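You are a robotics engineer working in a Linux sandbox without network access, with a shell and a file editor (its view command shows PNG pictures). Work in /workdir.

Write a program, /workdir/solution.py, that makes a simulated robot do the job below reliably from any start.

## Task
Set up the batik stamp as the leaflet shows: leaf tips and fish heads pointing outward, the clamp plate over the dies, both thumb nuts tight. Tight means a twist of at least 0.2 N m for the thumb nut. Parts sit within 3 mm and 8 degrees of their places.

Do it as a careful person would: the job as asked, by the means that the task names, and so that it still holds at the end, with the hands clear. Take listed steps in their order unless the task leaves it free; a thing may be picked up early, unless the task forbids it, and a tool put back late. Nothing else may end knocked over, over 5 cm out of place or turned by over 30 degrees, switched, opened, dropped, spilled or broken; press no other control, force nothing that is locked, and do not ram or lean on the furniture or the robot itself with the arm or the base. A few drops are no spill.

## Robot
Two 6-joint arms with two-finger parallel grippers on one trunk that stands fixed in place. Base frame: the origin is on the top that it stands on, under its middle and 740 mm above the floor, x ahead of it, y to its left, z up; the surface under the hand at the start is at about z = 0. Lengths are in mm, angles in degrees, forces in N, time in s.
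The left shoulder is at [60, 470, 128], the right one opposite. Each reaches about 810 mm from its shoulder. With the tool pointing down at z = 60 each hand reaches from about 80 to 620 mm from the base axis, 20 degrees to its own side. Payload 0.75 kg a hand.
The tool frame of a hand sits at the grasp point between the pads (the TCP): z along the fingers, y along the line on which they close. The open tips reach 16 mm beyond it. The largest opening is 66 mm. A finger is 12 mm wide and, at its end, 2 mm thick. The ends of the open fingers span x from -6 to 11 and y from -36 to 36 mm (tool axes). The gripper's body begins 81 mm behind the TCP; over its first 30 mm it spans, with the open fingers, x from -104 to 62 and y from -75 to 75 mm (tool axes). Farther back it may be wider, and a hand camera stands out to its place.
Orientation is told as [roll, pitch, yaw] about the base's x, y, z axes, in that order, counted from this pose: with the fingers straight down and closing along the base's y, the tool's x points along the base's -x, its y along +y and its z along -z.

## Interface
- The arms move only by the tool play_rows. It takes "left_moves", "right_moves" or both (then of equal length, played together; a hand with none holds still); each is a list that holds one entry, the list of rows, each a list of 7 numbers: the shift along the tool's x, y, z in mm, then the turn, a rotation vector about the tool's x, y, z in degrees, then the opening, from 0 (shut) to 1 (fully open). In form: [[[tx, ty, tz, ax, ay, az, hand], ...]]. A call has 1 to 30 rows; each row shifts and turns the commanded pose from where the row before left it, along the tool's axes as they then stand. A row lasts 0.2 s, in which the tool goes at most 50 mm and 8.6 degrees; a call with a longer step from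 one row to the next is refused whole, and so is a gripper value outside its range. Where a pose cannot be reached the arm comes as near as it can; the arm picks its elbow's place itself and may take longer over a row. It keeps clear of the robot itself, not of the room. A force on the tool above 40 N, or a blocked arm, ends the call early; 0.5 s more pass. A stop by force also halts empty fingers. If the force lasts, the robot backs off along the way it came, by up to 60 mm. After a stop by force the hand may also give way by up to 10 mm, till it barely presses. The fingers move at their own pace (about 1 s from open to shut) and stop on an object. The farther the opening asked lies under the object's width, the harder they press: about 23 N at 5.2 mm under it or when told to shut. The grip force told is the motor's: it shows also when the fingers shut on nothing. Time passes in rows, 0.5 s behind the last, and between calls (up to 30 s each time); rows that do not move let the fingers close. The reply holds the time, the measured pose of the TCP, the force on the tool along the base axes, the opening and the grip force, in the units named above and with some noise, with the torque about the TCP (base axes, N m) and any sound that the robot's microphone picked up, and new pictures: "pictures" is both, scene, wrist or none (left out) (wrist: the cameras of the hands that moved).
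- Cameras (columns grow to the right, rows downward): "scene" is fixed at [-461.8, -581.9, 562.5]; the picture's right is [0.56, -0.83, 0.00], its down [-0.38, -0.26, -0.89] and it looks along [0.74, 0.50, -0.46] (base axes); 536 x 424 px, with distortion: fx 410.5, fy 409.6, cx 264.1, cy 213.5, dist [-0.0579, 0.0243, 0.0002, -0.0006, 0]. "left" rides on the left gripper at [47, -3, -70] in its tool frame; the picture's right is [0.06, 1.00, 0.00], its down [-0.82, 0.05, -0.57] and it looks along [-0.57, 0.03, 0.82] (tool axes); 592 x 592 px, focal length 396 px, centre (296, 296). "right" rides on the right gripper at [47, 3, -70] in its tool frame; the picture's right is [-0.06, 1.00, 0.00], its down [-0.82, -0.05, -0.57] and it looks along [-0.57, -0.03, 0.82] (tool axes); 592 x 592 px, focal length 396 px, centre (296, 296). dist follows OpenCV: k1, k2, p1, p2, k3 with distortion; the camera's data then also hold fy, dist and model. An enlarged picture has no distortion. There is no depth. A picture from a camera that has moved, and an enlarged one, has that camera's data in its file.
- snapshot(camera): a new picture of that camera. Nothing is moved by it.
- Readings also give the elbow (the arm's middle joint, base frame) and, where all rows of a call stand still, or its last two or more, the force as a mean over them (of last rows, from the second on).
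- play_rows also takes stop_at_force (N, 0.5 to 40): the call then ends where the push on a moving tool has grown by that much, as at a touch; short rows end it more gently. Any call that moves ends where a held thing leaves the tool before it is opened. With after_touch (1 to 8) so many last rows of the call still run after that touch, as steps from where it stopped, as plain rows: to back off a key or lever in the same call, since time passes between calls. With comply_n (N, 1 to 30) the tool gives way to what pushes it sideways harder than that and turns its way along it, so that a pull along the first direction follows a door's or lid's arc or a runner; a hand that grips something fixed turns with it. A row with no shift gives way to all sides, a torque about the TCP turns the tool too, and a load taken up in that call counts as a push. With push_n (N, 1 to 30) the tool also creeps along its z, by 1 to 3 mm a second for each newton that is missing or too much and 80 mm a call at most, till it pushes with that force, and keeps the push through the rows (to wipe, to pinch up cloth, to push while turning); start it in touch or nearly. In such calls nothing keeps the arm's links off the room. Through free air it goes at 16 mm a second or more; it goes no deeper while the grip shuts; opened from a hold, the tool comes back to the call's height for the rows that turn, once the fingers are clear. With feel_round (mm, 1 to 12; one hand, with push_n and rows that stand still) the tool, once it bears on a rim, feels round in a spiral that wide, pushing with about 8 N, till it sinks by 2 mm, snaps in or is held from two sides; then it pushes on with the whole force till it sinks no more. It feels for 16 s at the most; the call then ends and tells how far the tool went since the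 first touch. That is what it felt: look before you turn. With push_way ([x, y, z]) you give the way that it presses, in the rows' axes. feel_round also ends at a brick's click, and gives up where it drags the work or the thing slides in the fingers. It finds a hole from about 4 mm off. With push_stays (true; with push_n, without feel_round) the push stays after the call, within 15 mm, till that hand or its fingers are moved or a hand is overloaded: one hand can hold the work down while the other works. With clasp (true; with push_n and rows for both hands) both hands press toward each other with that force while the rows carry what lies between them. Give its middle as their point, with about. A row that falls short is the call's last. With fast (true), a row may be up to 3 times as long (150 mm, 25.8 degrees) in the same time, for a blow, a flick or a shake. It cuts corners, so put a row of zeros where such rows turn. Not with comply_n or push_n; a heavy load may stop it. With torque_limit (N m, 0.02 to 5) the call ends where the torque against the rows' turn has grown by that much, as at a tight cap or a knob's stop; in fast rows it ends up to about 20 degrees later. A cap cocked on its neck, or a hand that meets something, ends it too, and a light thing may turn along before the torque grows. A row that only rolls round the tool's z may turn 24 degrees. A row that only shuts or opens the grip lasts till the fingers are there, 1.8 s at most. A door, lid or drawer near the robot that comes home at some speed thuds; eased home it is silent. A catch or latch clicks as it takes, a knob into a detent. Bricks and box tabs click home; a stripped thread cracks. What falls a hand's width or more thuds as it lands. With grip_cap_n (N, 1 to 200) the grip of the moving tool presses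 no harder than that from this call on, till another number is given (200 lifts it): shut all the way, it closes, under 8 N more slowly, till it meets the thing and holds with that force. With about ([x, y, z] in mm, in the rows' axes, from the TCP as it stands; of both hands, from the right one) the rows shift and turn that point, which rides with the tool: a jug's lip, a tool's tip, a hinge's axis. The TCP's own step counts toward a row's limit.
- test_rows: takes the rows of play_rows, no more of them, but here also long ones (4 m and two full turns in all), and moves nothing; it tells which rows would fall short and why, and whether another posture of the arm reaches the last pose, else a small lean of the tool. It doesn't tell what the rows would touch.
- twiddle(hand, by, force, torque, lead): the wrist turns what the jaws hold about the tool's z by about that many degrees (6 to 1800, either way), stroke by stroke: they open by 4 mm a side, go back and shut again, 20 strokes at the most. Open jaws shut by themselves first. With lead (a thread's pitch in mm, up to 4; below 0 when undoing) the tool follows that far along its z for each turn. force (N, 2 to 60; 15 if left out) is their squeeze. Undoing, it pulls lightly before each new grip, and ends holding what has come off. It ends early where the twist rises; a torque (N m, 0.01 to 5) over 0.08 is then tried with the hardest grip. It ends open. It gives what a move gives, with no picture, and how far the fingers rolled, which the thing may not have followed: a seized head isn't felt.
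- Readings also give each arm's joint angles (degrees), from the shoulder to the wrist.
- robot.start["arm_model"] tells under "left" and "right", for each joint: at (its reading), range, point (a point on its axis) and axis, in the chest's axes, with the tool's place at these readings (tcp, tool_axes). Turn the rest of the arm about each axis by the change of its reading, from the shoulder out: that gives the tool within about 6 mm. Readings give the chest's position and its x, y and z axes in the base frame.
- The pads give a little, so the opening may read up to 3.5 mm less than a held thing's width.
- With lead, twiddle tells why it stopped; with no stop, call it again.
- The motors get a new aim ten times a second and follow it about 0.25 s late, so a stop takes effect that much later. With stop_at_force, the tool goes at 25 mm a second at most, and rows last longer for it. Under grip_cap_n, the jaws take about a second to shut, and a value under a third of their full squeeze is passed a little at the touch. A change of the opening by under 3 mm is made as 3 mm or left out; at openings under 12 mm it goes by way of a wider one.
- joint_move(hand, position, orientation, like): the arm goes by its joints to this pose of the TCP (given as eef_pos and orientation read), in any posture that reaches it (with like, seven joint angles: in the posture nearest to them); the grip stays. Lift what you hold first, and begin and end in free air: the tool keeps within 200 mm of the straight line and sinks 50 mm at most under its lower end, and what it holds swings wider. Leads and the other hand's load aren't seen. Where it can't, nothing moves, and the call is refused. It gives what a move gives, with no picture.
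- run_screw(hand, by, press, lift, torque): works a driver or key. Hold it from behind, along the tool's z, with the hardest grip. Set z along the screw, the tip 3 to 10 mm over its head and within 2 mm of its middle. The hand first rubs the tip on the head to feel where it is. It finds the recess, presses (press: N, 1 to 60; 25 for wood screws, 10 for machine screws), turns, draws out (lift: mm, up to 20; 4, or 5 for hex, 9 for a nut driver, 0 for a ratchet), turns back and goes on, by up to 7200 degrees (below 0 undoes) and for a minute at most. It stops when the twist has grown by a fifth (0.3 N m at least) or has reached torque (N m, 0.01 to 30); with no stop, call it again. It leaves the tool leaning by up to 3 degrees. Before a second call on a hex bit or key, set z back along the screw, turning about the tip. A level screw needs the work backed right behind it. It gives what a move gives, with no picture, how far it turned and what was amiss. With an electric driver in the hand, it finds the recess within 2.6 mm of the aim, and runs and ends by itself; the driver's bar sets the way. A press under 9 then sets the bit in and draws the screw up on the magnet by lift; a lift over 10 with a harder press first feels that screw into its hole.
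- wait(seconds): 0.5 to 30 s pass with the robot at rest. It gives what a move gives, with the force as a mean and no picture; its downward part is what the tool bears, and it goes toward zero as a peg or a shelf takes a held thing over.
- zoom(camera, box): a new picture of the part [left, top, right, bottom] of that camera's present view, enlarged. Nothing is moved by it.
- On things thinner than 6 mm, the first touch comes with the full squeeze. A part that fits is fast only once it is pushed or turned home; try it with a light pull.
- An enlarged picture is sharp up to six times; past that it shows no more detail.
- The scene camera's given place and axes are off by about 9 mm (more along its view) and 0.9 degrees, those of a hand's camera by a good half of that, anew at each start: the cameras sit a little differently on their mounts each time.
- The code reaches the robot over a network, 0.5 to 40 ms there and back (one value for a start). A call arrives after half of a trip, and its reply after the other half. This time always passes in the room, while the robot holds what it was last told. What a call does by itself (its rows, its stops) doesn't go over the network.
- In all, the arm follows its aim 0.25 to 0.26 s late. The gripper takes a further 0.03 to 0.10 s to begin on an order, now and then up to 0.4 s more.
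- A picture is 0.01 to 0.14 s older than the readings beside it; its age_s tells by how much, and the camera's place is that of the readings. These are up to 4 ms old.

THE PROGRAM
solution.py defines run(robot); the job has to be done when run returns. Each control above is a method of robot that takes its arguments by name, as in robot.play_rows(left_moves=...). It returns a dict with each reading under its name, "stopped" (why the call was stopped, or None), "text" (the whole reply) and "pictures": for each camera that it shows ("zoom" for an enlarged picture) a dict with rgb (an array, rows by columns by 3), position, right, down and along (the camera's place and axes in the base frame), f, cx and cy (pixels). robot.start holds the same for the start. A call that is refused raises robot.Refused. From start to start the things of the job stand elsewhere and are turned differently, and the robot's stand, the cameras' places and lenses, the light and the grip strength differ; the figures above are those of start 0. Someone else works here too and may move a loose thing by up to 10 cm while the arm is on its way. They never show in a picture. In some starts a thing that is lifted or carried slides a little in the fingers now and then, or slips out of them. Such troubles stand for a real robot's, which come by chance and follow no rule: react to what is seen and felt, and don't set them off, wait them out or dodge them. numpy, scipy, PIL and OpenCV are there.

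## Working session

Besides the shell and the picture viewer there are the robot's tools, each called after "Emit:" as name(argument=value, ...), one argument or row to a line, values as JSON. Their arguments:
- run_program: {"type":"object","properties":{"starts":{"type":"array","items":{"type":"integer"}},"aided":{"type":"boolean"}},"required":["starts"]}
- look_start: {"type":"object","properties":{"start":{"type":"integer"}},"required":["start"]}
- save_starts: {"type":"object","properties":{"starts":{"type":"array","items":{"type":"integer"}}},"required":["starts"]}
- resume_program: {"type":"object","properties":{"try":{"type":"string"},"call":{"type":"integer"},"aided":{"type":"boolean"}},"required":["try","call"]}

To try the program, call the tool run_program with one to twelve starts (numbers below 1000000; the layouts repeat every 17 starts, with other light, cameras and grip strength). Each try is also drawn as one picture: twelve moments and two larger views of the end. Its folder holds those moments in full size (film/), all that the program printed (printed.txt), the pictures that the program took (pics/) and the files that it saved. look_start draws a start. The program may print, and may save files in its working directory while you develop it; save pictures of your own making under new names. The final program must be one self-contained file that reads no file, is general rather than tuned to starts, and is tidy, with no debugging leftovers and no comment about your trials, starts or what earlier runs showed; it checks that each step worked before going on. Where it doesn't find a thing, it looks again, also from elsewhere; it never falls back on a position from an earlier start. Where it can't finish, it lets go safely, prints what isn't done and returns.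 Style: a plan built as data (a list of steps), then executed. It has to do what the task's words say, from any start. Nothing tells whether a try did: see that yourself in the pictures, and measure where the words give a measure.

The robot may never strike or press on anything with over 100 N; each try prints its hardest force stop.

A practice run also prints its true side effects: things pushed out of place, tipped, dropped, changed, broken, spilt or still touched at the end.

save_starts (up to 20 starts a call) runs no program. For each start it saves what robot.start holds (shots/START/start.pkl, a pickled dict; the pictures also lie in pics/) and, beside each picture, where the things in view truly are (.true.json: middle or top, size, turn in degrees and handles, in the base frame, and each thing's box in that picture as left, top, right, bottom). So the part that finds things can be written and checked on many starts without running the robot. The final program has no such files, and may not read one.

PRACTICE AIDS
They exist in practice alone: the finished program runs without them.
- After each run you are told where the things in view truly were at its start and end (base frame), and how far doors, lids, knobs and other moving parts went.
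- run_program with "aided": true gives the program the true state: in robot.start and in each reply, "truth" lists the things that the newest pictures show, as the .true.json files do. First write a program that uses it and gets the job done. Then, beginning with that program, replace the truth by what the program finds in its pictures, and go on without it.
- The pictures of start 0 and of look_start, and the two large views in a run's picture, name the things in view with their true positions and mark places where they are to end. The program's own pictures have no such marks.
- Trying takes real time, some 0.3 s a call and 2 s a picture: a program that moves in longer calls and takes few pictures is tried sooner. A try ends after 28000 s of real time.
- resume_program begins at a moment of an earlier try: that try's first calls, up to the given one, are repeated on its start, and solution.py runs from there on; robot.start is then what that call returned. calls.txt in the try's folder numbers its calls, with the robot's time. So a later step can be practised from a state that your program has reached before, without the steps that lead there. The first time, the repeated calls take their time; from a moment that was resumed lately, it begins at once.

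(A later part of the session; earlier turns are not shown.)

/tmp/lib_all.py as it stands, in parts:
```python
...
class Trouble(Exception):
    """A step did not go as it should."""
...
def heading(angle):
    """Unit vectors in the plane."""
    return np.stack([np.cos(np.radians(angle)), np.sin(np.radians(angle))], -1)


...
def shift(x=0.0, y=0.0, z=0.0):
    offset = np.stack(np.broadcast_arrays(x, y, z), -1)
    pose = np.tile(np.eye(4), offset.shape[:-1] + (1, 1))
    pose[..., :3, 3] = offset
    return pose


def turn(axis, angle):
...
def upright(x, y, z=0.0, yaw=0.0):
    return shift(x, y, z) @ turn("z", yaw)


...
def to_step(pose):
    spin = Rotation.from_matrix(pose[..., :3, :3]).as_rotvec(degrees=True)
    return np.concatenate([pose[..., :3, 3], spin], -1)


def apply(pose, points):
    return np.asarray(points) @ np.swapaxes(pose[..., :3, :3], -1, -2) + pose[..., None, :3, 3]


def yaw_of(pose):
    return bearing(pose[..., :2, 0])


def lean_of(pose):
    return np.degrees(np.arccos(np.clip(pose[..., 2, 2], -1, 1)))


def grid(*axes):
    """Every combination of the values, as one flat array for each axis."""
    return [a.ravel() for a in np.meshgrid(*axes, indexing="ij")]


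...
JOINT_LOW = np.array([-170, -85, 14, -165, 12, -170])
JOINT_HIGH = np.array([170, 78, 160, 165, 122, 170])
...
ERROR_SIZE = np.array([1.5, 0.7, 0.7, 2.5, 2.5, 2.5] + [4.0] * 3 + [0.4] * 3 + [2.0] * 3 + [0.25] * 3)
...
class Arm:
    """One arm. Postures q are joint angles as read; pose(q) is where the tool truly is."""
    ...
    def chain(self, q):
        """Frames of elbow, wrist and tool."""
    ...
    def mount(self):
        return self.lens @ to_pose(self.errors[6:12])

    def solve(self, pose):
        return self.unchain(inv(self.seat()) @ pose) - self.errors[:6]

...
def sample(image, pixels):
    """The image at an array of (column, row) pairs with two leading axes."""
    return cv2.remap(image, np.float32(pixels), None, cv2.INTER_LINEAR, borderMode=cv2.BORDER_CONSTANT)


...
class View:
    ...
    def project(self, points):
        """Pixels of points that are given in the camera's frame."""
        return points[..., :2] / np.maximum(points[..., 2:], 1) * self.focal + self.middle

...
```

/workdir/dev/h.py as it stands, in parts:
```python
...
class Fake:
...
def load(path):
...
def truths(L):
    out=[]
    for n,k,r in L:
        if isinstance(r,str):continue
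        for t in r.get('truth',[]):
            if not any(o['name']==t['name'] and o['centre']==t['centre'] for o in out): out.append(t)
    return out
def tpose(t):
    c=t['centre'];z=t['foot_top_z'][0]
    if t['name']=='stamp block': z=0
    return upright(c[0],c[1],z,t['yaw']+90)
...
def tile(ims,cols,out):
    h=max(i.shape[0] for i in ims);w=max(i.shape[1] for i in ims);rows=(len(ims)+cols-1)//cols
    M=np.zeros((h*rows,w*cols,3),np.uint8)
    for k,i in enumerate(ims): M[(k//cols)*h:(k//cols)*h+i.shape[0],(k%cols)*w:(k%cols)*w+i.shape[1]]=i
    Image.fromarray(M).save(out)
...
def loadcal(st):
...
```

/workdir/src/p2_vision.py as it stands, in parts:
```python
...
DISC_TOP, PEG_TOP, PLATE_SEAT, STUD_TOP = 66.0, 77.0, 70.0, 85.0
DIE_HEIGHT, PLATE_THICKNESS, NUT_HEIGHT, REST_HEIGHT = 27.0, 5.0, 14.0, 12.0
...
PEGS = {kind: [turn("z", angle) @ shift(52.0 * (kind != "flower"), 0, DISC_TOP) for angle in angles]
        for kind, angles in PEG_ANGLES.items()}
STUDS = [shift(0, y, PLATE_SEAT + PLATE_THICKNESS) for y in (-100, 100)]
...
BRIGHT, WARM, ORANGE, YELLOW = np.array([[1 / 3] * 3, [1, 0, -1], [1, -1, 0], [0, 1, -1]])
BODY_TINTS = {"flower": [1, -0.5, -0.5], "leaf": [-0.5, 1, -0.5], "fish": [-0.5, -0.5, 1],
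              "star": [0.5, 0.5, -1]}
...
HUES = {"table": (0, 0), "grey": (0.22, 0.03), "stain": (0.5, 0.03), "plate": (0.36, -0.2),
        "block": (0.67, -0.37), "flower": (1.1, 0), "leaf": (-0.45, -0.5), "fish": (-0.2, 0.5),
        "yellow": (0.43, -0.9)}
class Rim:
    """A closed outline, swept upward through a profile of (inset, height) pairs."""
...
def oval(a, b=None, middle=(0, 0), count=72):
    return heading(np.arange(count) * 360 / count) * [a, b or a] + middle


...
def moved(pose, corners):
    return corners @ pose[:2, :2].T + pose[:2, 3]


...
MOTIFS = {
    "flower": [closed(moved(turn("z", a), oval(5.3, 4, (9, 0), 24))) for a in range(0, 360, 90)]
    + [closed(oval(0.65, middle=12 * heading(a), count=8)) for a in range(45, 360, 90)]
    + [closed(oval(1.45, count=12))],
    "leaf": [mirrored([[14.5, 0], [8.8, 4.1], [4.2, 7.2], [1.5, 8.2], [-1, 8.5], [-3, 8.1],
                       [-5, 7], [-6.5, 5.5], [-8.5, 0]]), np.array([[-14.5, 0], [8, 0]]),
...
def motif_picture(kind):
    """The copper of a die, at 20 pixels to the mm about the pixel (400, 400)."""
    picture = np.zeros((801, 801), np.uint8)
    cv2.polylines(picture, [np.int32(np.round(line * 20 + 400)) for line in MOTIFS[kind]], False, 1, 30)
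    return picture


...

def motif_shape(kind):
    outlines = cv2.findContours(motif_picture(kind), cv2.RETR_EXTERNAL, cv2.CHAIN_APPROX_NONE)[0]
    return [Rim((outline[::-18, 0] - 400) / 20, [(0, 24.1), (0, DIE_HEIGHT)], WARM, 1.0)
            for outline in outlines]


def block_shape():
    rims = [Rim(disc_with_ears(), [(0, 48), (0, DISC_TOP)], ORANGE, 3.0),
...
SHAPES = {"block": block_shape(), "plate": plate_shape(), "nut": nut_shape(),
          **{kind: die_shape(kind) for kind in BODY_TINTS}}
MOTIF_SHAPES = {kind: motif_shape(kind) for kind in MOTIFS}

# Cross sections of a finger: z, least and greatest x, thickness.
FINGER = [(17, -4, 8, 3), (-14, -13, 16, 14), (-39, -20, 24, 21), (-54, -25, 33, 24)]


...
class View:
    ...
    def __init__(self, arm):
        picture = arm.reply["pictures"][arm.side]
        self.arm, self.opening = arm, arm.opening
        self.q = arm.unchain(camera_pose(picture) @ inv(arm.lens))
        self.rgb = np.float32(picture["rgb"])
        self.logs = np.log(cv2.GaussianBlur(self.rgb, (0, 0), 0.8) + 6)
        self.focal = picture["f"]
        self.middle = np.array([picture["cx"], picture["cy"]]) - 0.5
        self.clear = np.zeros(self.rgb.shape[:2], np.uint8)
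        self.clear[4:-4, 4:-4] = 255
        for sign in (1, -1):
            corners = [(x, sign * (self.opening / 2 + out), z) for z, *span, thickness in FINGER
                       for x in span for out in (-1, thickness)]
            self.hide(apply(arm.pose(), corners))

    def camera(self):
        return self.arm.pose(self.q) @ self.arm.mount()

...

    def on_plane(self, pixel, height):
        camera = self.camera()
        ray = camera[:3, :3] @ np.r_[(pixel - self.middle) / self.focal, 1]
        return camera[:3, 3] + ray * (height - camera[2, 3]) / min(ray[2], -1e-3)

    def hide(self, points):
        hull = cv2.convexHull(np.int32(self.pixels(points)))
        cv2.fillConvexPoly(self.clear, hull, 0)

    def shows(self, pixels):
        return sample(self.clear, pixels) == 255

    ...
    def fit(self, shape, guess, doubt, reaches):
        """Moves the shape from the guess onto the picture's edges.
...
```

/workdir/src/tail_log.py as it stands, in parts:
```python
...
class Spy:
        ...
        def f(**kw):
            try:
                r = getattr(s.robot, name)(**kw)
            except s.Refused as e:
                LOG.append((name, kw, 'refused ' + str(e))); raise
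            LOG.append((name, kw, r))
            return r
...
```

View /tmp/m.png

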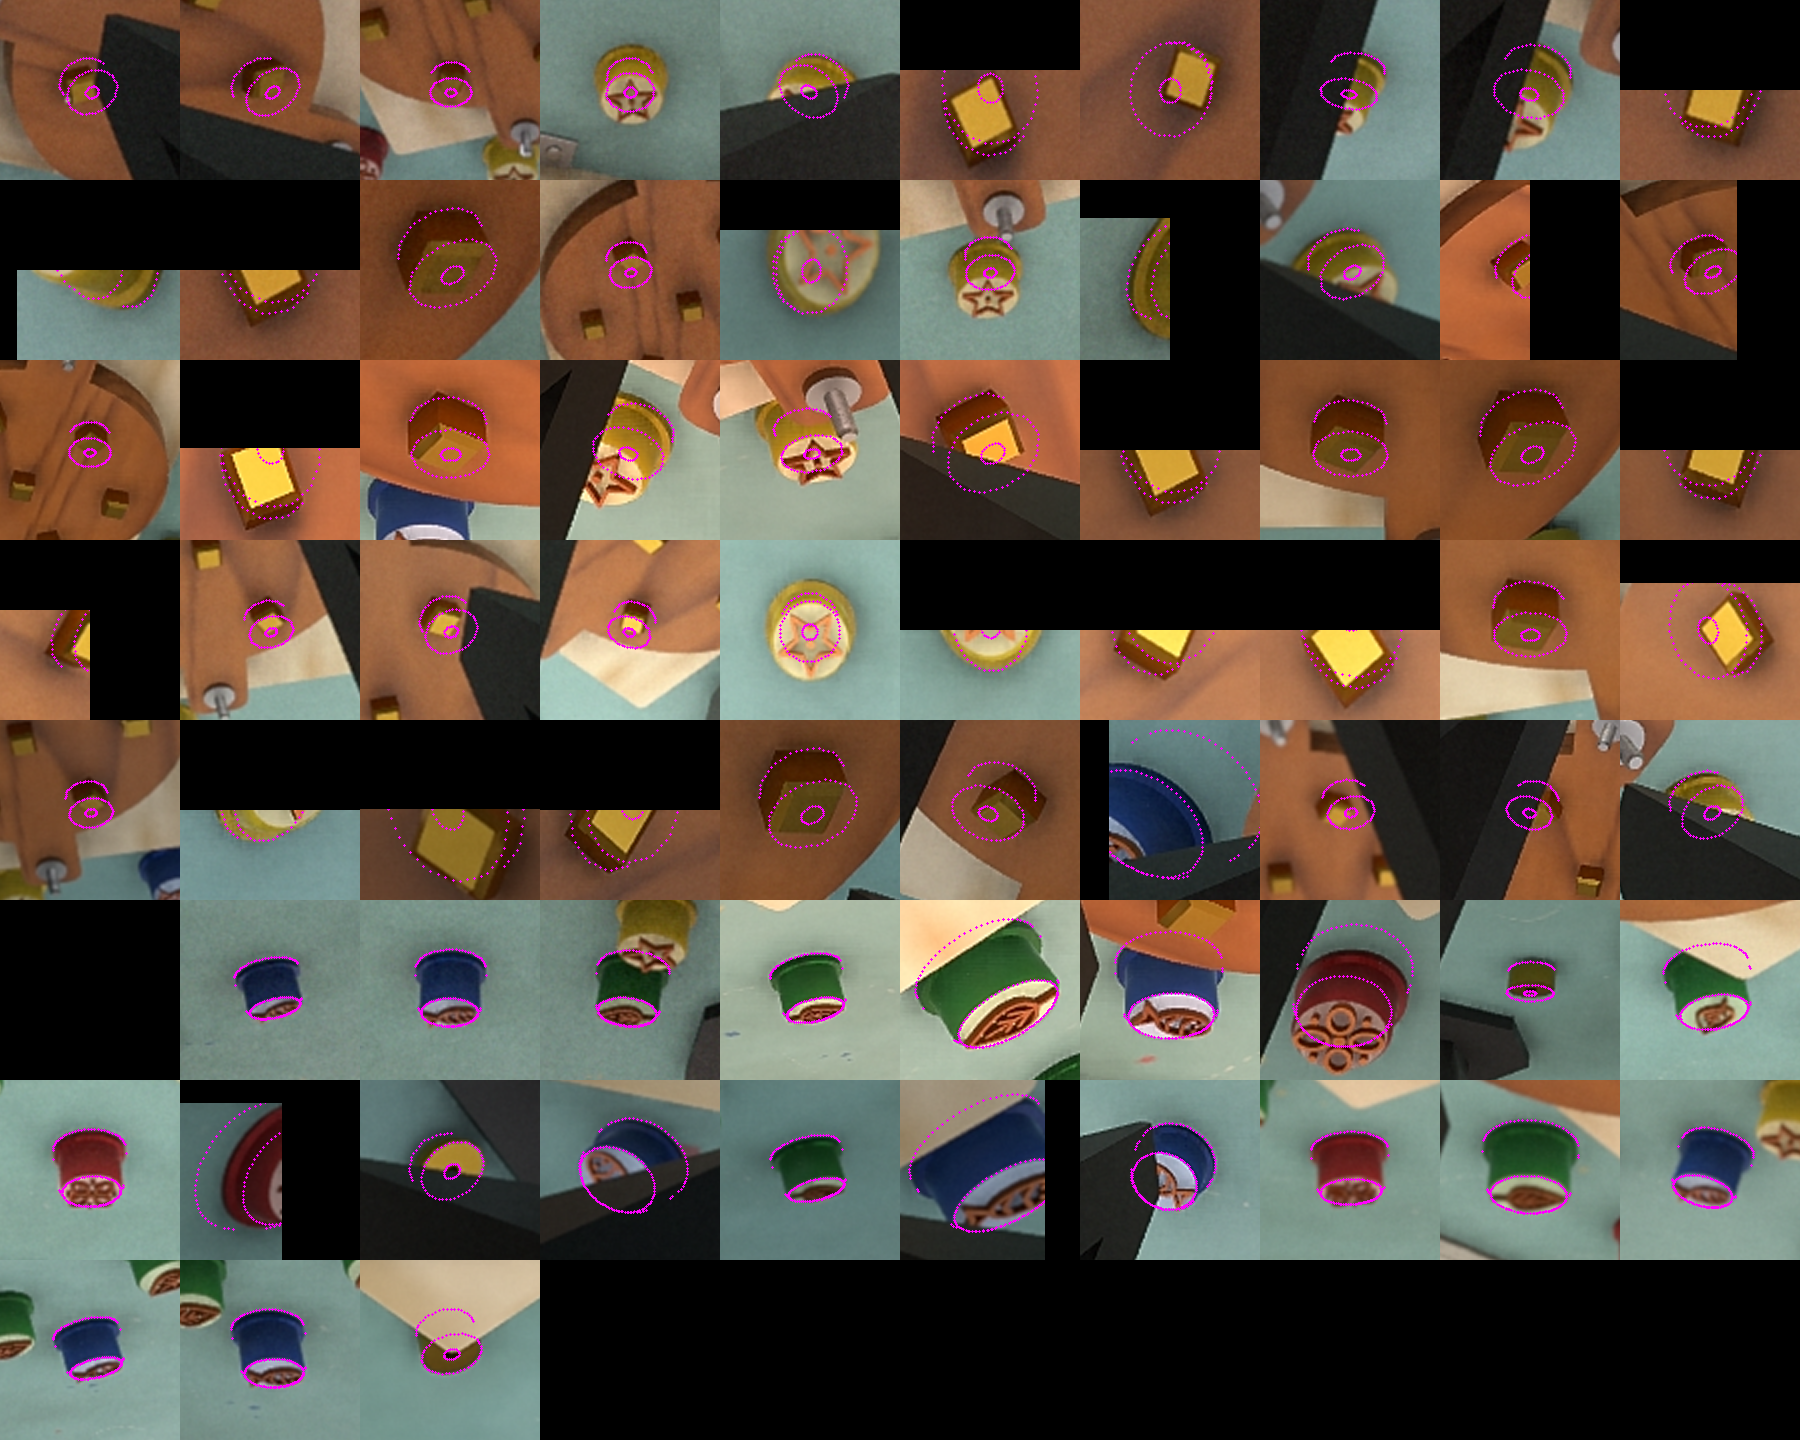

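```bash
cd /workdir/dev && cat > f1.py <<'EOF'
from h import *
ims=[]
for st,s in((25,'left'),(33,'right'),(21,'left')):
    arms,views,B,things=loadcal(st)
    vs=[v for v in views if v.arm.side==s];v=vs[0];A=v.arm
    mean=np.float32(np.clip(np.mean([x.rgb for x in vs],0)*3,0,255))
    x,z=np.meshgrid(np.arange(-50,40,.15),np.arange(-70,25,.15))
    P=np.dstack([x,33+0*x,z])
    im=np.uint8(sample(mean,v.project(apply(inv(A.mount()),P)))).copy()
    for a in range(-50,40,10): cv2.line(im,(int((a+50)/.15),0),(int((a+50)/.15),700),(255,0,0) if a==0 else (0,120,255))
    for a in range(-70,25,10): cv2.line(im,(0,int((a+70)/.15)),(700,int((a+70)/.15)),(255,0,0) if a==0 else (0,120,255))
    ims.append(im)
    im=np.uint8(mean).copy()
    F=[(16,-2.5,7,2),(-14,-11,14,10),(-39,-18,21,17),(-54,-22,30,20)]
    for sg in(1,-1):
      for j in(1,2):
        for o in(0,1):
            uv=v.project(apply(inv(A.mount()),np.array([(f[j],sg*(33+o*f[3]),f[0]) for f in F],float)))
            cv2.polylines(im,[np.int32(uv)],False,(255,0,0))
    ims.append(im)
tile(ims[::2]+ims[1::2],3,'/tmp/m.png')
EOF
python f1.py
```

```text
(no output)
```

View /tmp/m.png

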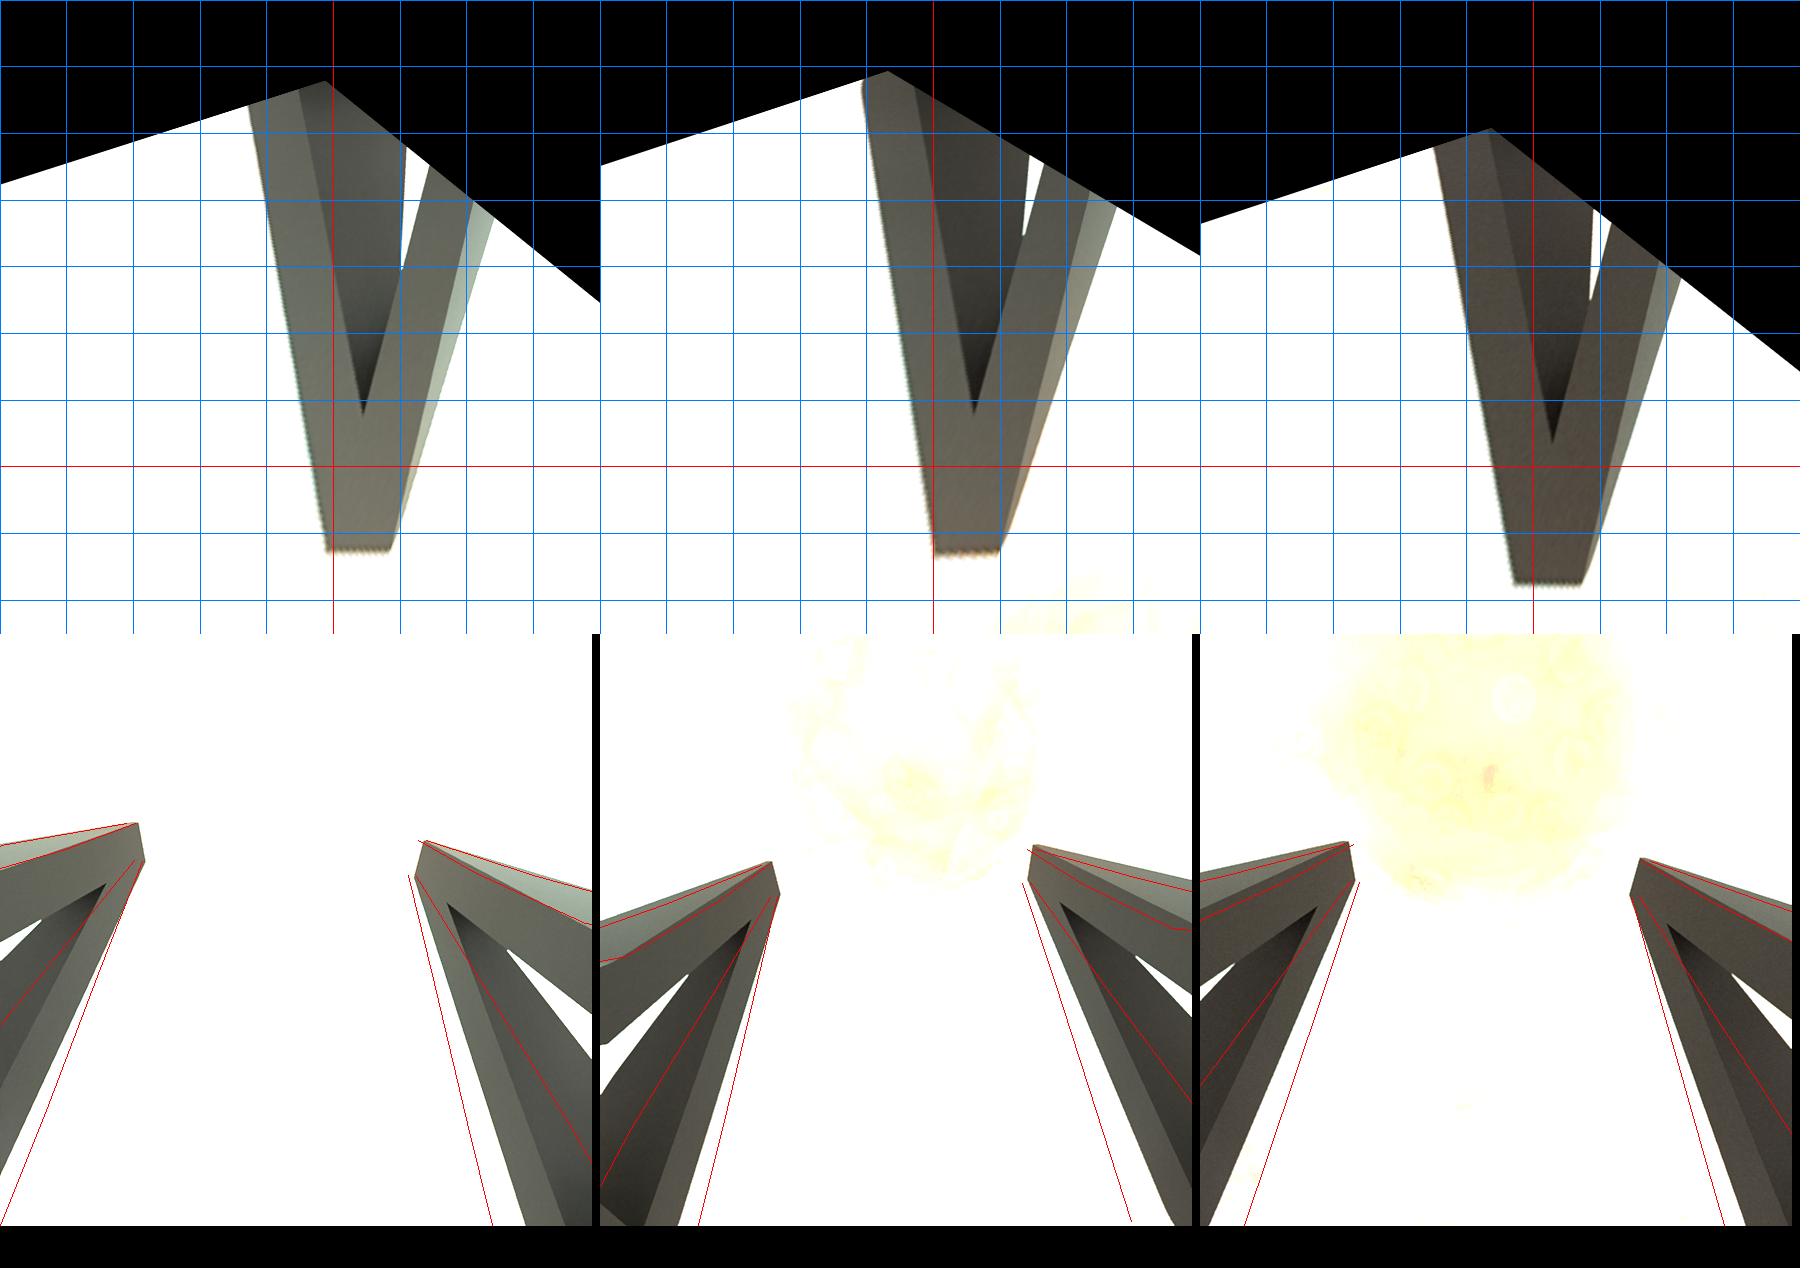

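```bash
cd /workdir && python - <<'EOF'
s=open('src/p2_vision.py').read()
s=s.replace('''# Cross sections of a finger: z, least and greatest x, thickness.
FINGER = [(17, -4, 8, 3), (-14, -13, 16, 14), (-39, -20, 24, 21), (-54, -25, 33, 24)]
''','''# Cross sections at both ends of a finger: z, least and greatest x, thickness.
FINGER = np.array([(16, -2.5, 7.5, 2), (-55, -15, 26, 24)])
''')
s=s.replace('''            corners = [(x, sign * (self.opening / 2 + out), z) for z, *span, thickness in FINGER
                       for x in span for out in (-1, thickness)]
            self.hide(apply(arm.pose(), corners))
''','''            corners = [(x, sign * (self.opening / 2 + out), z) for z, *span, thickness in FINGER
                       for x in span for out in (0, thickness)]
            self.hide(apply(arm.pose(), corners), 8)
''')
s=s.replace('''    def hide(self, points):
        hull = cv2.convexHull(np.int32(self.pixels(points)))
        cv2.fillConvexPoly(self.clear, hull, 0)
''','''    def hide(self, points, margin=2):
        """Leaves out of account the part of the picture that these points span."""
        hull = cv2.convexHull(np.int32(self.pixels(points)))
        cv2.fillConvexPoly(self.clear, hull, 0)
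        cv2.polylines(self.clear, [hull], True, 0, 2 * margin)
''')
s=s.replace('''def motif_shape(kind):
    outlines = cv2.findContours(motif_picture(kind), cv2.RETR_EXTERNAL, cv2.CHAIN_APPROX_NONE)[0]
    return [Rim((outline[::-18, 0] - 400) / 20, [(0, 24.1), (0, DIE_HEIGHT)], WARM, 1.0)
            for outline in outlines]


''','')
s=s.replace('MOTIF_SHAPES = {kind: motif_shape(kind) for kind in MOTIFS}\n','')
open('src/p2_vision.py','w').write(s)
EOF
cat > src/p3_find.py <<'EOF'


# ---------------------------------------------------------------- finding things

MAP_STEP, MAP_CORNER = 5.0, np.array([-300.0, -800.0])
SIZES = {"nut": (13, NUT_HEIGHT), "plate": (79, PLATE_THICKNESS),
         **{kind: (20, DIE_HEIGHT) for kind in BODY_TINTS}}


@dataclass(eq=False)
class Part:
    kind: str
    pose: np.ndarray

    def corners(self):
        """Points that span the part, in its own frame."""
        outline = SHAPES[self.kind][0].points[::5]
        return np.vstack([np.c_[outline, np.full(len(outline), z)] for z in (0, SIZES[self.kind][1])])

    def gap(self, pose):
        return norm(self.pose[:2, 3] - pose[:2, 3])


def map_points(height):
    """The points of a level grid over the table, as rows of equal y."""
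    x, y = np.meshgrid(np.arange(240), np.arange(320))
    return np.dstack([MAP_CORNER[0] + MAP_STEP * x, MAP_CORNER[1] + MAP_STEP * y, height + 0 * x])


def table_hue(views):
    """The hue that most of the ground near the robot has in these views."""
    x, y = grid(np.arange(100, 450, 10), np.arange(-450, 450, 10))
    hues = []
    for view in views:
        pixels = view.pixels(np.c_[x, y, 0 * x][None])
        hues.append(sample(view.hues(), pixels)[view.shows(pixels)])
    hues = np.vstack(hues)
    cells, counts = np.unique(np.round(hues / 0.04), axis=0, return_counts=True)
    return np.median(hues[norm(hues - 0.04 * cells[np.argmax(counts)], axis=1) < 0.07], 0)


def find_outline(view, kind, base):
    """Looks all over the view for the block or the plate, with its underside at the height base."""
    rims = SHAPES[kind][:8 if kind == "plate" else 1]
    votes = view.votes(kind, map_points(base + rims[0].profile[-1, 1]))
    half, best, guess = 28, -np.inf, None
    for yaw in range(-90, 90, 6):
        outlines = [np.int32(16 * (moved(turn("z", yaw), rim.corners) / MAP_STEP + half)) for rim in rims]
        stencil = np.zeros((2 * half + 1,) * 2, np.float32)
        cv2.polylines(stencil, outlines[:1], True, -1, 7, shift=4)
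        cv2.fillPoly(stencil, outlines[:1], 1, shift=4)
        cv2.fillPoly(stencil, outlines[1:], 0, shift=4)
        _, score, _, corner = cv2.minMaxLoc(cv2.matchTemplate(votes, stencil, cv2.TM_CCORR))
        if score > best:
            best, guess = score, upright(*(MAP_CORNER + MAP_STEP * (np.array(corner) + half)), base, yaw)
    match = view.fit(SHAPES[kind], guess, [15] * 3 + [4] * 3, [25, 12, 6, 3, 2])
    return match if match.found > 120 and match.share > 0.55 else None


def blobs(view, colour):
    """Middle and radius, in pixels, of each patch of a colour."""
    mask = cv2.morphologyEx(np.uint8(view.mask(colour)), cv2.MORPH_CLOSE, np.ones((3, 3)))
    outlines = cv2.findContours(mask, cv2.RETR_EXTERNAL, cv2.CHAIN_APPROX_SIMPLE)[0]
    return [cv2.minEnclosingCircle(outline) for outline in outlines if cv2.contourArea(outline) > 40]


def turn_to_motif(view, kind, pose):
    """The die's pose turned to match its copper strips, and how well they match."""
    x, y = grid(*[np.arange(-14.5, 15, 0.5)] * 2)
    x, y = x[np.hypot(x, y) < 14.8], y[np.hypot(x, y) < 14.8]
    stencil = np.float32(motif_picture(kind)[np.int32(400 + 20 * y), np.int32(400 + 20 * x)])
    stencil -= stencil.mean()
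    copper = np.minimum(view.logs @ np.float32(ORANGE), view.logs @ np.float32(YELLOW))
    half = 45 if kind == "flower" else 180
    for yaws in (np.arange(-half, half, 3.0), np.arange(-3, 3, 0.25)):
        poses = pose @ turn("z", yaws)
        seen = sample(copper, view.pixels(apply(poses, np.c_[x, y, 0 * x + DIE_HEIGHT - 0.5])))
        seen -= seen.mean(1, keepdims=True)
        scores = seen @ stencil / (norm(seen, axis=1) * norm(stencil) + 1e-6)
        pose = poses[np.argmax(scores)]
    return pose, scores.max()


def fit_round(view, kind, guess, doubt):
    """The pose of a die or a nut that lies near the guess, or None."""
    scale = view.scale(guess[:3, 3])
    reaches = np.int32(np.ceil(np.r_[np.array([1, 0.55, 0.28]) * max(doubt[:3]) * scale, 2, 2]))
    match = view.fit(SHAPES[kind], guess, [*doubt, 0.01], reaches)
    if kind == "nut":
        match = max((view.fit(SHAPES[kind], match.pose @ turn("z", yaw), [*doubt, 5], [3, 2])
                     for yaw in (-10, 0, 10)), key=lambda match: np.trace(match.information))
    if match.found < 42 or match.share < 0.5:
        return None
    return turn_to_motif(view, kind, match.pose)[0] if kind in MOTIFS else match.pose


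def find_round(view, floor, ground):
    """The dies and nuts that stand at the height floor, with the colour ground around them."""
    parts = []
    for kind in [*BODY_TINTS, "nut"]:
        radius, height = SIZES[kind]
        for pixel, size in blobs(view, kind if kind in HUES else "yellow"):
            point = view.on_plane(np.array(pixel), floor + height / 3)
            if view.scale(point) < 0.8 or not 0.7 < size / view.scale(point) / radius < 1.45:
                continue
            pose = fit_round(view, kind, upright(*point[:2], floor), [7, 7, 0.3, 0.3, 0.3])
            if pose is None or any(part.gap(pose) < 20 for part in parts):
                continue
            around = view.votes(ground, apply(pose, np.c_[oval(radius + 14), np.zeros(72)])[None])
            if (around > 0).sum() > 0.4 * (around != 0).sum():
                parts.append(Part(kind, pose))
    return parts


def calibrate(arms, sightings, block):
    """Fits the arms' errors, and gives the block's pose, so that all sightings of it agree.

    A sighting is a view, the block's pose in that camera, and how well that is known."""
    noise = np.diag([0.1] * 3 + [0.04] * 3) ** 2
    groups = []
    for arm in arms:
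        views, poses, information = zip(*[each for each in sightings if each[0].arm is arm])
        weights = np.linalg.cholesky(inv(4 * inv(np.array(information) + 1e-6 * np.eye(6)) + noise))
        groups.append((arm, np.array([view.q for view in views]), inv(np.array(poses)), weights))

    def misses(values):
        rows = [values[3:]]
        for (arm, postures, seen, weights), errors in zip(groups, np.split(values[3:], len(arms))):
            arm.errors = errors * ERROR_SIZE
            expected = inv(arm.pose(postures) @ arm.mount()) @ upright(*values[:2], 0, values[2])
            rows.append((to_step(seen @ expected)[:, None] @ weights).ravel())
        return np.concatenate(rows)

    first = np.r_[block[:2, 3], yaw_of(block), np.zeros(len(arms) * len(ERROR_SIZE))]
    values = least_squares(misses, least_squares(misses, first).x, loss="soft_l1", f_scale=2).x
    misses(values)
    return upright(*values[:2], 0, values[2])
EOF
python - <<'EOF'
s=open('/workdir/src/p2_vision.py').read()
s=s.replace('''    def on_plane(self''','''    def scale(self, point):
        """Pixels to the mm at a point."""
        return self.focal / max(apply(inv(self.camera()), [point])[0, 2], 20)

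    def on_plane(self''')
open('/workdir/src/p2_vision.py','w').write(s)
EOF
cat > src/p4_bench.py <<'EOF'


# ---------------------------------------------------------------- keeping clear

# The hand behind its fingers, as spheres in the tool's frame: x, y, z, radius.
HAND_BODY = np.array([(0, y, -95, 24) for y in (-54, -18, 18, 54)]
                     + [(42, 0, -90, 25), (-35, 0, -122, 36), (-78, 0, -122, 36), (0, 0, -150, 42)])
ROUTE_ROOM, LEAFLET_LEAN, LEAFLET_HEIGHT = 25.0, 0.25, 270.0


def hand_spheres(opening):
    spheres = [(x, sign * (opening + thickness) / 2, z, thickness / 2)
               for z, least, most, thickness in FINGER[0] + np.outer([0, .1, .22, .38, .6, .85],
                                                                     FINGER[1] - FINGER[0])
               for x in (least + thickness / 2, most - thickness / 2) for sign in (1, -1)]
    return np.vstack([spheres, HAND_BODY])


def prism(pose, top, radius=0.0, half_x=0.0, half_y=0.0):
    """An upright obstacle: a rectangle grown by a radius, from the table up to top."""
    return [*pose[:2, 3], yaw_of(pose), half_x, half_y, radius, pose[2, 3] + top]


def distance_to(prisms, points):
    """From each point to the nearest of the prisms; below zero inside."""
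    x, y, yaw, half_x, half_y, radius, top = np.float32(prisms).T
    cosine, sine = np.float32(heading(yaw)).T
    points = np.float32(points)
    dx, dy, above = points[..., :1] - x, points[..., 1:2] - y, points[..., 2:] - top
    beside = np.hypot(np.maximum(np.abs(dx * cosine + dy * sine) - half_x, 0),
                      np.maximum(np.abs(dy * cosine - dx * sine) - half_y, 0)) - radius
    outside = np.hypot(np.maximum(beside, 0), np.maximum(above, 0))
    return (outside + np.minimum(np.maximum(beside, above), 0)).min(-1)


def within_limits(q):
    return ((q > JOINT_LOW) & (q < JOINT_HIGH)).all(-1)


def through(postures):
    """A finely divided path through these postures."""
    legs = [np.linspace(a, b, 2 + int(np.abs((b - a) * [1, 1, 1, 0.5, 0.5, 0.3]).max() / 1.5))[1:]
            for a, b in zip(postures, postures[1:]) if np.abs(b - a).max() > 0.01]
    return np.vstack([postures[0], *legs, postures[-1]])


class Bench:
    """What is known to stand on the table, and the ways between it."""

    def __init__(self, arms):
        self.block, self.rest = None, None
        self.loose, self.fitted = [], []
        self.open_ground = np.full(map_points(0).shape[:2], 1000, np.float32)
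        self.fixtures = [prism(shift(), 45, 52), prism(shift(), 112, 35)]
        self.fixtures += [prism(shift(-x), top, 24, 14) for x, top in ((15, 190), (40, 260), (65, 340))]
        self.fixtures += [prism(shift(*arm.shoulder[:2]), top, radius)
                          for arm in arms for top, radius in ((22, 112), (82, 77), (170, 52))]

    def map_ground(self, views):
        """Takes every large stretch ahead that no view shows as bare table for a tall obstacle."""
        points = map_points(0)
        unseen = np.all([view.votes("table", points) < 0.5 for view in views], 0)
        unseen &= (points[..., 0] > 250) & (distance_to(self.prisms(), points) > 25)
        disc = cv2.getStructuringElement(cv2.MORPH_ELLIPSE, (9, 9))
        tall = cv2.morphologyEx(np.uint8(unseen), cv2.MORPH_OPEN, disc)
        self.open_ground = MAP_STEP * (cv2.distanceTransform(1 - tall, cv2.DIST_L2, 5)
                                       - cv2.distanceTransform(tall, cv2.DIST_L2, 5))

    def notice(self, view):
        """Brings the list of loose parts up to date with a view."""
        self.loose = [part for part in self.loose if part.kind == "plate" or view.votes(
            "table", apply(part.pose, np.c_[oval(9, count=8), np.full(8, 8)])[None]).mean() < 0.8]
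        seen = [part for part in find_round(view, 0, "table")
                if distance_to(self.prisms(parts=[]), part.pose[:3, 3]) > 8]
        self.loose = [old for old in self.loose if all(old.gap(new.pose) > 24 for new in seen)] + seen
        return seen

    def prisms(self, parts=None, block=True):
        prisms = list(self.fixtures)
        if block and self.block is not None:
            prisms += [prism(self.block, 48, 0, 83, 120), prism(self.block, 12, 0, 14, 146),
                       prism(self.block, DISC_TOP, 79), prism(self.block, DISC_TOP, 0, 16, 116)]
            prisms += [prism(self.block @ peg, PEG_TOP - DISC_TOP, 8) for peg in sum(PEGS.values(), [])]
            prisms += [prism(self.block @ stud, STUD_TOP - stud[2, 3], 4) for stud in STUDS]
        for part in self.loose + self.fitted if parts is None else parts:
            radius, height = SIZES[part.kind]
            prisms.append(prism(part.pose, height, radius - 2 * (part.kind in BODY_TINTS)))
            if part.kind == "plate":
                prisms.append(prism(part.pose, height, 0, 16, 116))
        if self.rest is not None:
            prisms.append(prism(self.rest, REST_HEIGHT, 0, 55, 65))
        return prisms

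    def room(self, arm, postures, spheres, prisms):
        """For each posture, the least gap between the arm and what stands on the table."""
        elbow, wrist, _ = arm.chain(postures)
        forearm = [(1 - share) * wrist[:, :3, 3] + share * elbow[:, :3, 3] for share in (0, 0.2, 0.4)]
        points = np.concatenate([apply(arm.pose(postures), spheres[:, :3]), np.stack(forearm, 1)], 1)
        ground = sample(self.open_ground, (points[..., :2] - MAP_CORNER) / MAP_STEP)
        leaflet = np.maximum(ground + LEAFLET_LEAN * points[..., 2], points[..., 2] - LEAFLET_HEIGHT)
        gaps = np.minimum(distance_to(prisms, points), leaflet)
        return (gaps - np.r_[spheres[:, 3], 42, 42, 42]).min(1)

    def route(self, arm, goal):
        """The shortest of some simple ways to a posture that keeps clear of everything."""
        spheres = np.vstack([hand_spheres(arm.jaws), arm.load])
        prisms = self.prisms() + [prism(shift(), 0, 3000)]
        ends = np.array([arm.q, goal])
        places, end_room = arm.pose(ends)[:, :3, 3], self.room(arm, ends, spheres, prisms)

        def stops(q):
            raised = arm.solve(shift(z=np.array([40, 80, 130, 200])) @ arm.pose(q))
            leaning = q - np.outer([9, 18, 30], np.eye(6)[1])
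            return [q, *(stop for stop in [*raised, *leaning] if within_limits(stop))]

        ways = []
        for a, b in product(stops(arm.q), stops(goal)):
            for between in ([], [np.r_[b[0], a[1:5], b[5]]], [np.r_[a[0], b[1:5], a[5]]]):
                way = np.array([arm.q, a, *between, b, goal])
                ways.append((norm(np.diff(way, axis=0) * [1, 1, 1, 0.5, 1, 0.2], axis=1).sum(), way))
        best, best_path = -np.inf, None
        for _, way in sorted(ways, key=lambda each: each[0]):
            path = through(way)
            away = norm(arm.pose(path)[:, None, :3, 3] - places, axis=-1)
            needed = np.minimum(ROUTE_ROOM, (end_room - 3 + 0.25 * away).min(1))
            spare = (self.room(arm, path, spheres, prisms) - needed).min()
            if spare > best:
                best, best_path = spare, path
            if best >= 0:
                break
        if best < -12:
            raise Trouble(f"the {arm.side} arm finds no clear way")
        return best_path


# ---------------------------------------------------------------- choosing grips

WIDTHS = {"nut": 25.0, "plate": 32.0, **{kind: 34.0 for kind in MOTIFS}}
SYMMETRY = {"nut": 30, "plate": 180, "flower": 90, "leaf": 360, "fish": 360}
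JAW_PLAY, APPROACH = 16.0, 45.0


def grips(kind, tilts):
    """Poses of the tool in the frame of a part that it holds, and the tilt of each."""
    if kind == "plate":
        yaw, tilt = grid([0, 180], tilts)
        spot, pad = turn("z", yaw) @ upright(0, -98, 2.5, 90), shift(2.5, 0, 10.5)
    elif kind == "nut":
        yaw, tilt = grid(np.arange(15, 360, 30), tilts)
        spot, pad = upright(0, 0, 9, yaw), shift(0, 0, 11)
    else:
        yaw, tilt = grid(np.arange(0, 360, 15), tilts)
        spot, pad = upright(0, 0, 14, yaw), shift(2.5, 0, 10)
    return spot @ turn("y", 180 + tilt) @ inv(pad), tilt


def strain(arm, poses):
    """How awkward the arm is at these poses and over them; infinite where it can't reach."""
    total = 0
    for q in (arm.solve(poses), arm.solve(shift(z=25) @ poses)):
        spare = np.minimum(q - JOINT_LOW, JOINT_HIGH - q)
        total = total + (np.maximum(0, [15, 15, 30, 15, 15, 35] - spare) ** 2).sum(-1) / 100
        total = np.where((spare > [3, 3, 3, 3, 3, 10]).all(-1), total, np.inf)
    return total


@dataclass
class Move:
    """One arm takes a part with a grip and brings it to a goal."""
    cost: float
    arm: Arm
    grip: np.ndarray
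    goal: np.ndarray


def plan_move(bench, arms, part, goals, tilts):
    """The easiest way to take the part to one of the goals, or None."""
    options, tilt = grips(part.kind, tilts)
    others = [other for other in bench.loose + bench.fitted if other is not part]
    at_pick = bench.prisms(others)
    at_goal = bench.prisms([other for other in others if other.kind != "plate"], block=False)

    def cost(arm, pose, opening, prisms):
        costs = strain(arm, pose @ options)
        able = np.isfinite(costs)
        if able.any():
            room = bench.room(arm, arm.solve(pose @ options[able]), hand_spheres(opening), prisms)
            costs[able] += np.where(room > 2, np.maximum(0, 18 - room) ** 2 / 12, np.inf)
        return costs

    moves = []
    for arm in arms:
        picks = cost(arm, part.pose, WIDTHS[part.kind] + JAW_PLAY, at_pick) + 0.25 * np.abs(tilt)
        for goal in goals if np.isfinite(picks).any() else []:
            for yaw in range(0, 360, SYMMETRY[part.kind]):
                turned = goal @ turn("z", yaw)
                costs = picks + cost(arm, turned, WIDTHS[part.kind] + 4, at_goal if goal[2, 3] > 30 else at_pick)
                moves.append(Move(costs.min(), arm, options[np.argmin(costs)], turned))
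    return min((move for move in moves if np.isfinite(move.cost)), key=lambda move: move.cost, default=None)
EOF
cd dev && cat > p1.py <<'EOF'
from h import *
import json,glob
K={'flower die':'flower','leaf die':'leaf','fish die':'fish','star die':'star','thumb nut':'nut','clamp plate':'plate','stamp block':'block','leaflet':'leaflet'}
def layout(n):
    T=[]
    for f in glob.glob('/workdir/shots/%d/**/*.true.json'%n,recursive=True):
        d=json.load(open(f));d=d if isinstance(d,list) else d.get('things',d)
        for t in d:
            if t['name'] in K and not any(o['name']==t['name'] and o['centre']==t['centre'] for o in T): T.append(t)
    rb=Fake(pickle.load(open('/workdir/shots/%d/start.pkl'%n,'rb')));arms=[Arm(rb,s) for s in('left','right')]
    b=Bench(arms)
    for t in T:
        k=K[t['name']]
        if k=='block': b.block=tpose(t)
        elif k=='leaflet':
            P=map_points(0);loc=apply(inv(upright(*t['centre'][:2],0,t['yaw'])),P)
            tall=np.uint8((abs(loc[...,0])<210)&(loc[...,1]>-97))
            b.open_ground=MAP_STEP*(cv2.distanceTransform(1-tall,cv2.DIST_L2,5)-cv2.distanceTransform(tall,cv2.DIST_L2,5))
        else: b.loose.append(Part(k,tpose(t)))
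    return arms,b
if __name__=='__main__':
  for n in range(17):
    arms,b=layout(n);t=time.time();out=[]
    for kind in ['flower','leaf','fish','plate','nut']:
        goals=[b.block@g for g in (PEGS[kind] if kind in PEGS else STUDS if kind=='nut' else [shift(z=70)])]
        for p in sorted([p for p in b.loose if p.kind==kind],key=lambda p:-p.pose[1,3]):
            m=plan_move(b,arms,p,goals,[0] if kind=='nut' else [0,-10,10,-20,20])
            b.loose.remove(p)
            if m is None: out.append('%s(%d,%d):NONE'%(kind,*p.pose[:2,3]));g=goals.pop(0)
            else:
                out.append('%s%s%d/%d'%(kind[:2],m.arm.side[0].upper(),m.cost,round(180-lean_of(m.grip))))
                g=m.goal;goals=[x for x in goals if norm(x[:2,3]-g[:2,3])>5]
            b.fitted.append(Part(kind,g))
    print(n,b.block[:2,3],' '.join(out),round(time.time()-t,1))
EOF
python p1.py 2>&1 | tail -30
```

```text
0 [ 275. -100.] flL5/20 leL2/10 leL20/20 leR0/0 fiL7/20 fiL14/20 fiR27/20 plR0/0 nuR0/0 nuR6/0 0.2
1 [225. -50.] flR0/0 leL0/0 leL2/10 leL4/10 fiL6/10 fiL6/10 fiR8/0 plR0/0 nuR0/0 0.2
2 [275.   0.] flL4/10 leL0/0 leL0/0 leL1/0 fiL6/10 fiR6/10 fiL10/0 plR0/0 nuR0/0 0.2
3 [ 175. -100.] flR1/0 leL0/0 leL9/20 leR0/0 fiL10/20 fiL12/10 fiR14/20 plR0/0 nuR0/0 nuR1/0 0.2
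4 [ 275. -100.] flR5/20 leL3/10 leL17/20 leR0/0 fiL8/20 fiL13/20 fiR11/10 plR0/0 nuR0/0 nuR0/0 0.2
Traceback (most recent call last):
  File "/workdir/dev/p1.py", line 25, in <module>
    goals=[b.block@g for g in (PEGS[kind] if kind in PEGS else STUDS if kind=='nut' else [shift(z=70)])]
           ~~~~~~~^~
ValueError: matmul: Input operand 0 does not have enough dimensions (has 0, gufunc core with signature (n?,k),(k,m?)->(n?,m?) requires 1)
```

```bash
cd /workdir/dev && python - <<'EOF'
s=open('p1.py').read()
s=s.replace("    rb=Fake(","""    for f in glob.glob('/workdir/runs/*_start%d/log.pkl'%(n+17)):
        for t in truths(pickle.load(open(f,'rb'))):
            if t['name'] in K and not any(o['name']==t['name'] and o['centre']==t['centre'] for o in T): T.append(t)
    rb=Fake(""")
s=s.replace("out=[]\n","out=[]\n    if b.block is None: continue\n")
open('p1.py','w').write(s)
EOF
python p1.py 2>&1 | tail -30
```

```text
0 [ 275. -100.] flL5/20 leL2/10 leL20/20 leR0/0 fiL7/20 fiL14/20 fiR27/20 plR0/0 nuR0/0 nuR6/0 0.1
1 [225. -50.] flR0/0 leL0/0 leL2/10 leL4/10 fiL6/10 fiL6/10 fiR8/0 plR0/0 nuR0/0 0.3
2 [275.   0.] flL4/10 leL0/0 leL0/0 leL1/0 fiL6/10 fiR6/10 fiL10/0 plR0/0 nuR0/0 0.2
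3 [ 175. -100.] flR1/0 leL0/0 leL9/20 leR0/0 fiL10/20 fiL12/10 fiR14/20 plR0/0 nuR0/0 nuR1/0 0.2
4 [ 275. -100.] flR5/20 leL3/10 leL17/20 leR0/0 fiL8/20 fiL13/20 fiR11/10 plR0/0 nuR0/0 nuR0/0 0.2
5 [175.   0.] flL0/0 leL3/0 leL0/0 leL0/0 fiL6/10 fiL6/10 fiL8/0 plR0/0 nuR0/0 nuL13/0 0.3
6 [275.   0.] flL0/0 leL0/0 leL0/0 leL1/0 fiL6/10 fiL6/10 fiL11/10 plR0/0 nuR0/0 nut(184,-346):NONE 0.2
7 [ 225. -100.] flL5/20 leL0/0 leR2/10 leR0/0 fiL7/10 fiR9/0 fiR6/10 plR0/0 nuR0/0 nuR0/0 0.3
Traceback (most recent call last):
  File "/workdir/dev/p1.py", line 33, in <module>
    if m is None: out.append('%s(%d,%d):NONE'%(kind,*p.pose[:2,3]));g=goals.pop(0)
                                                                      ~~~~~~~~~^^^
IndexError: pop from empty list
```

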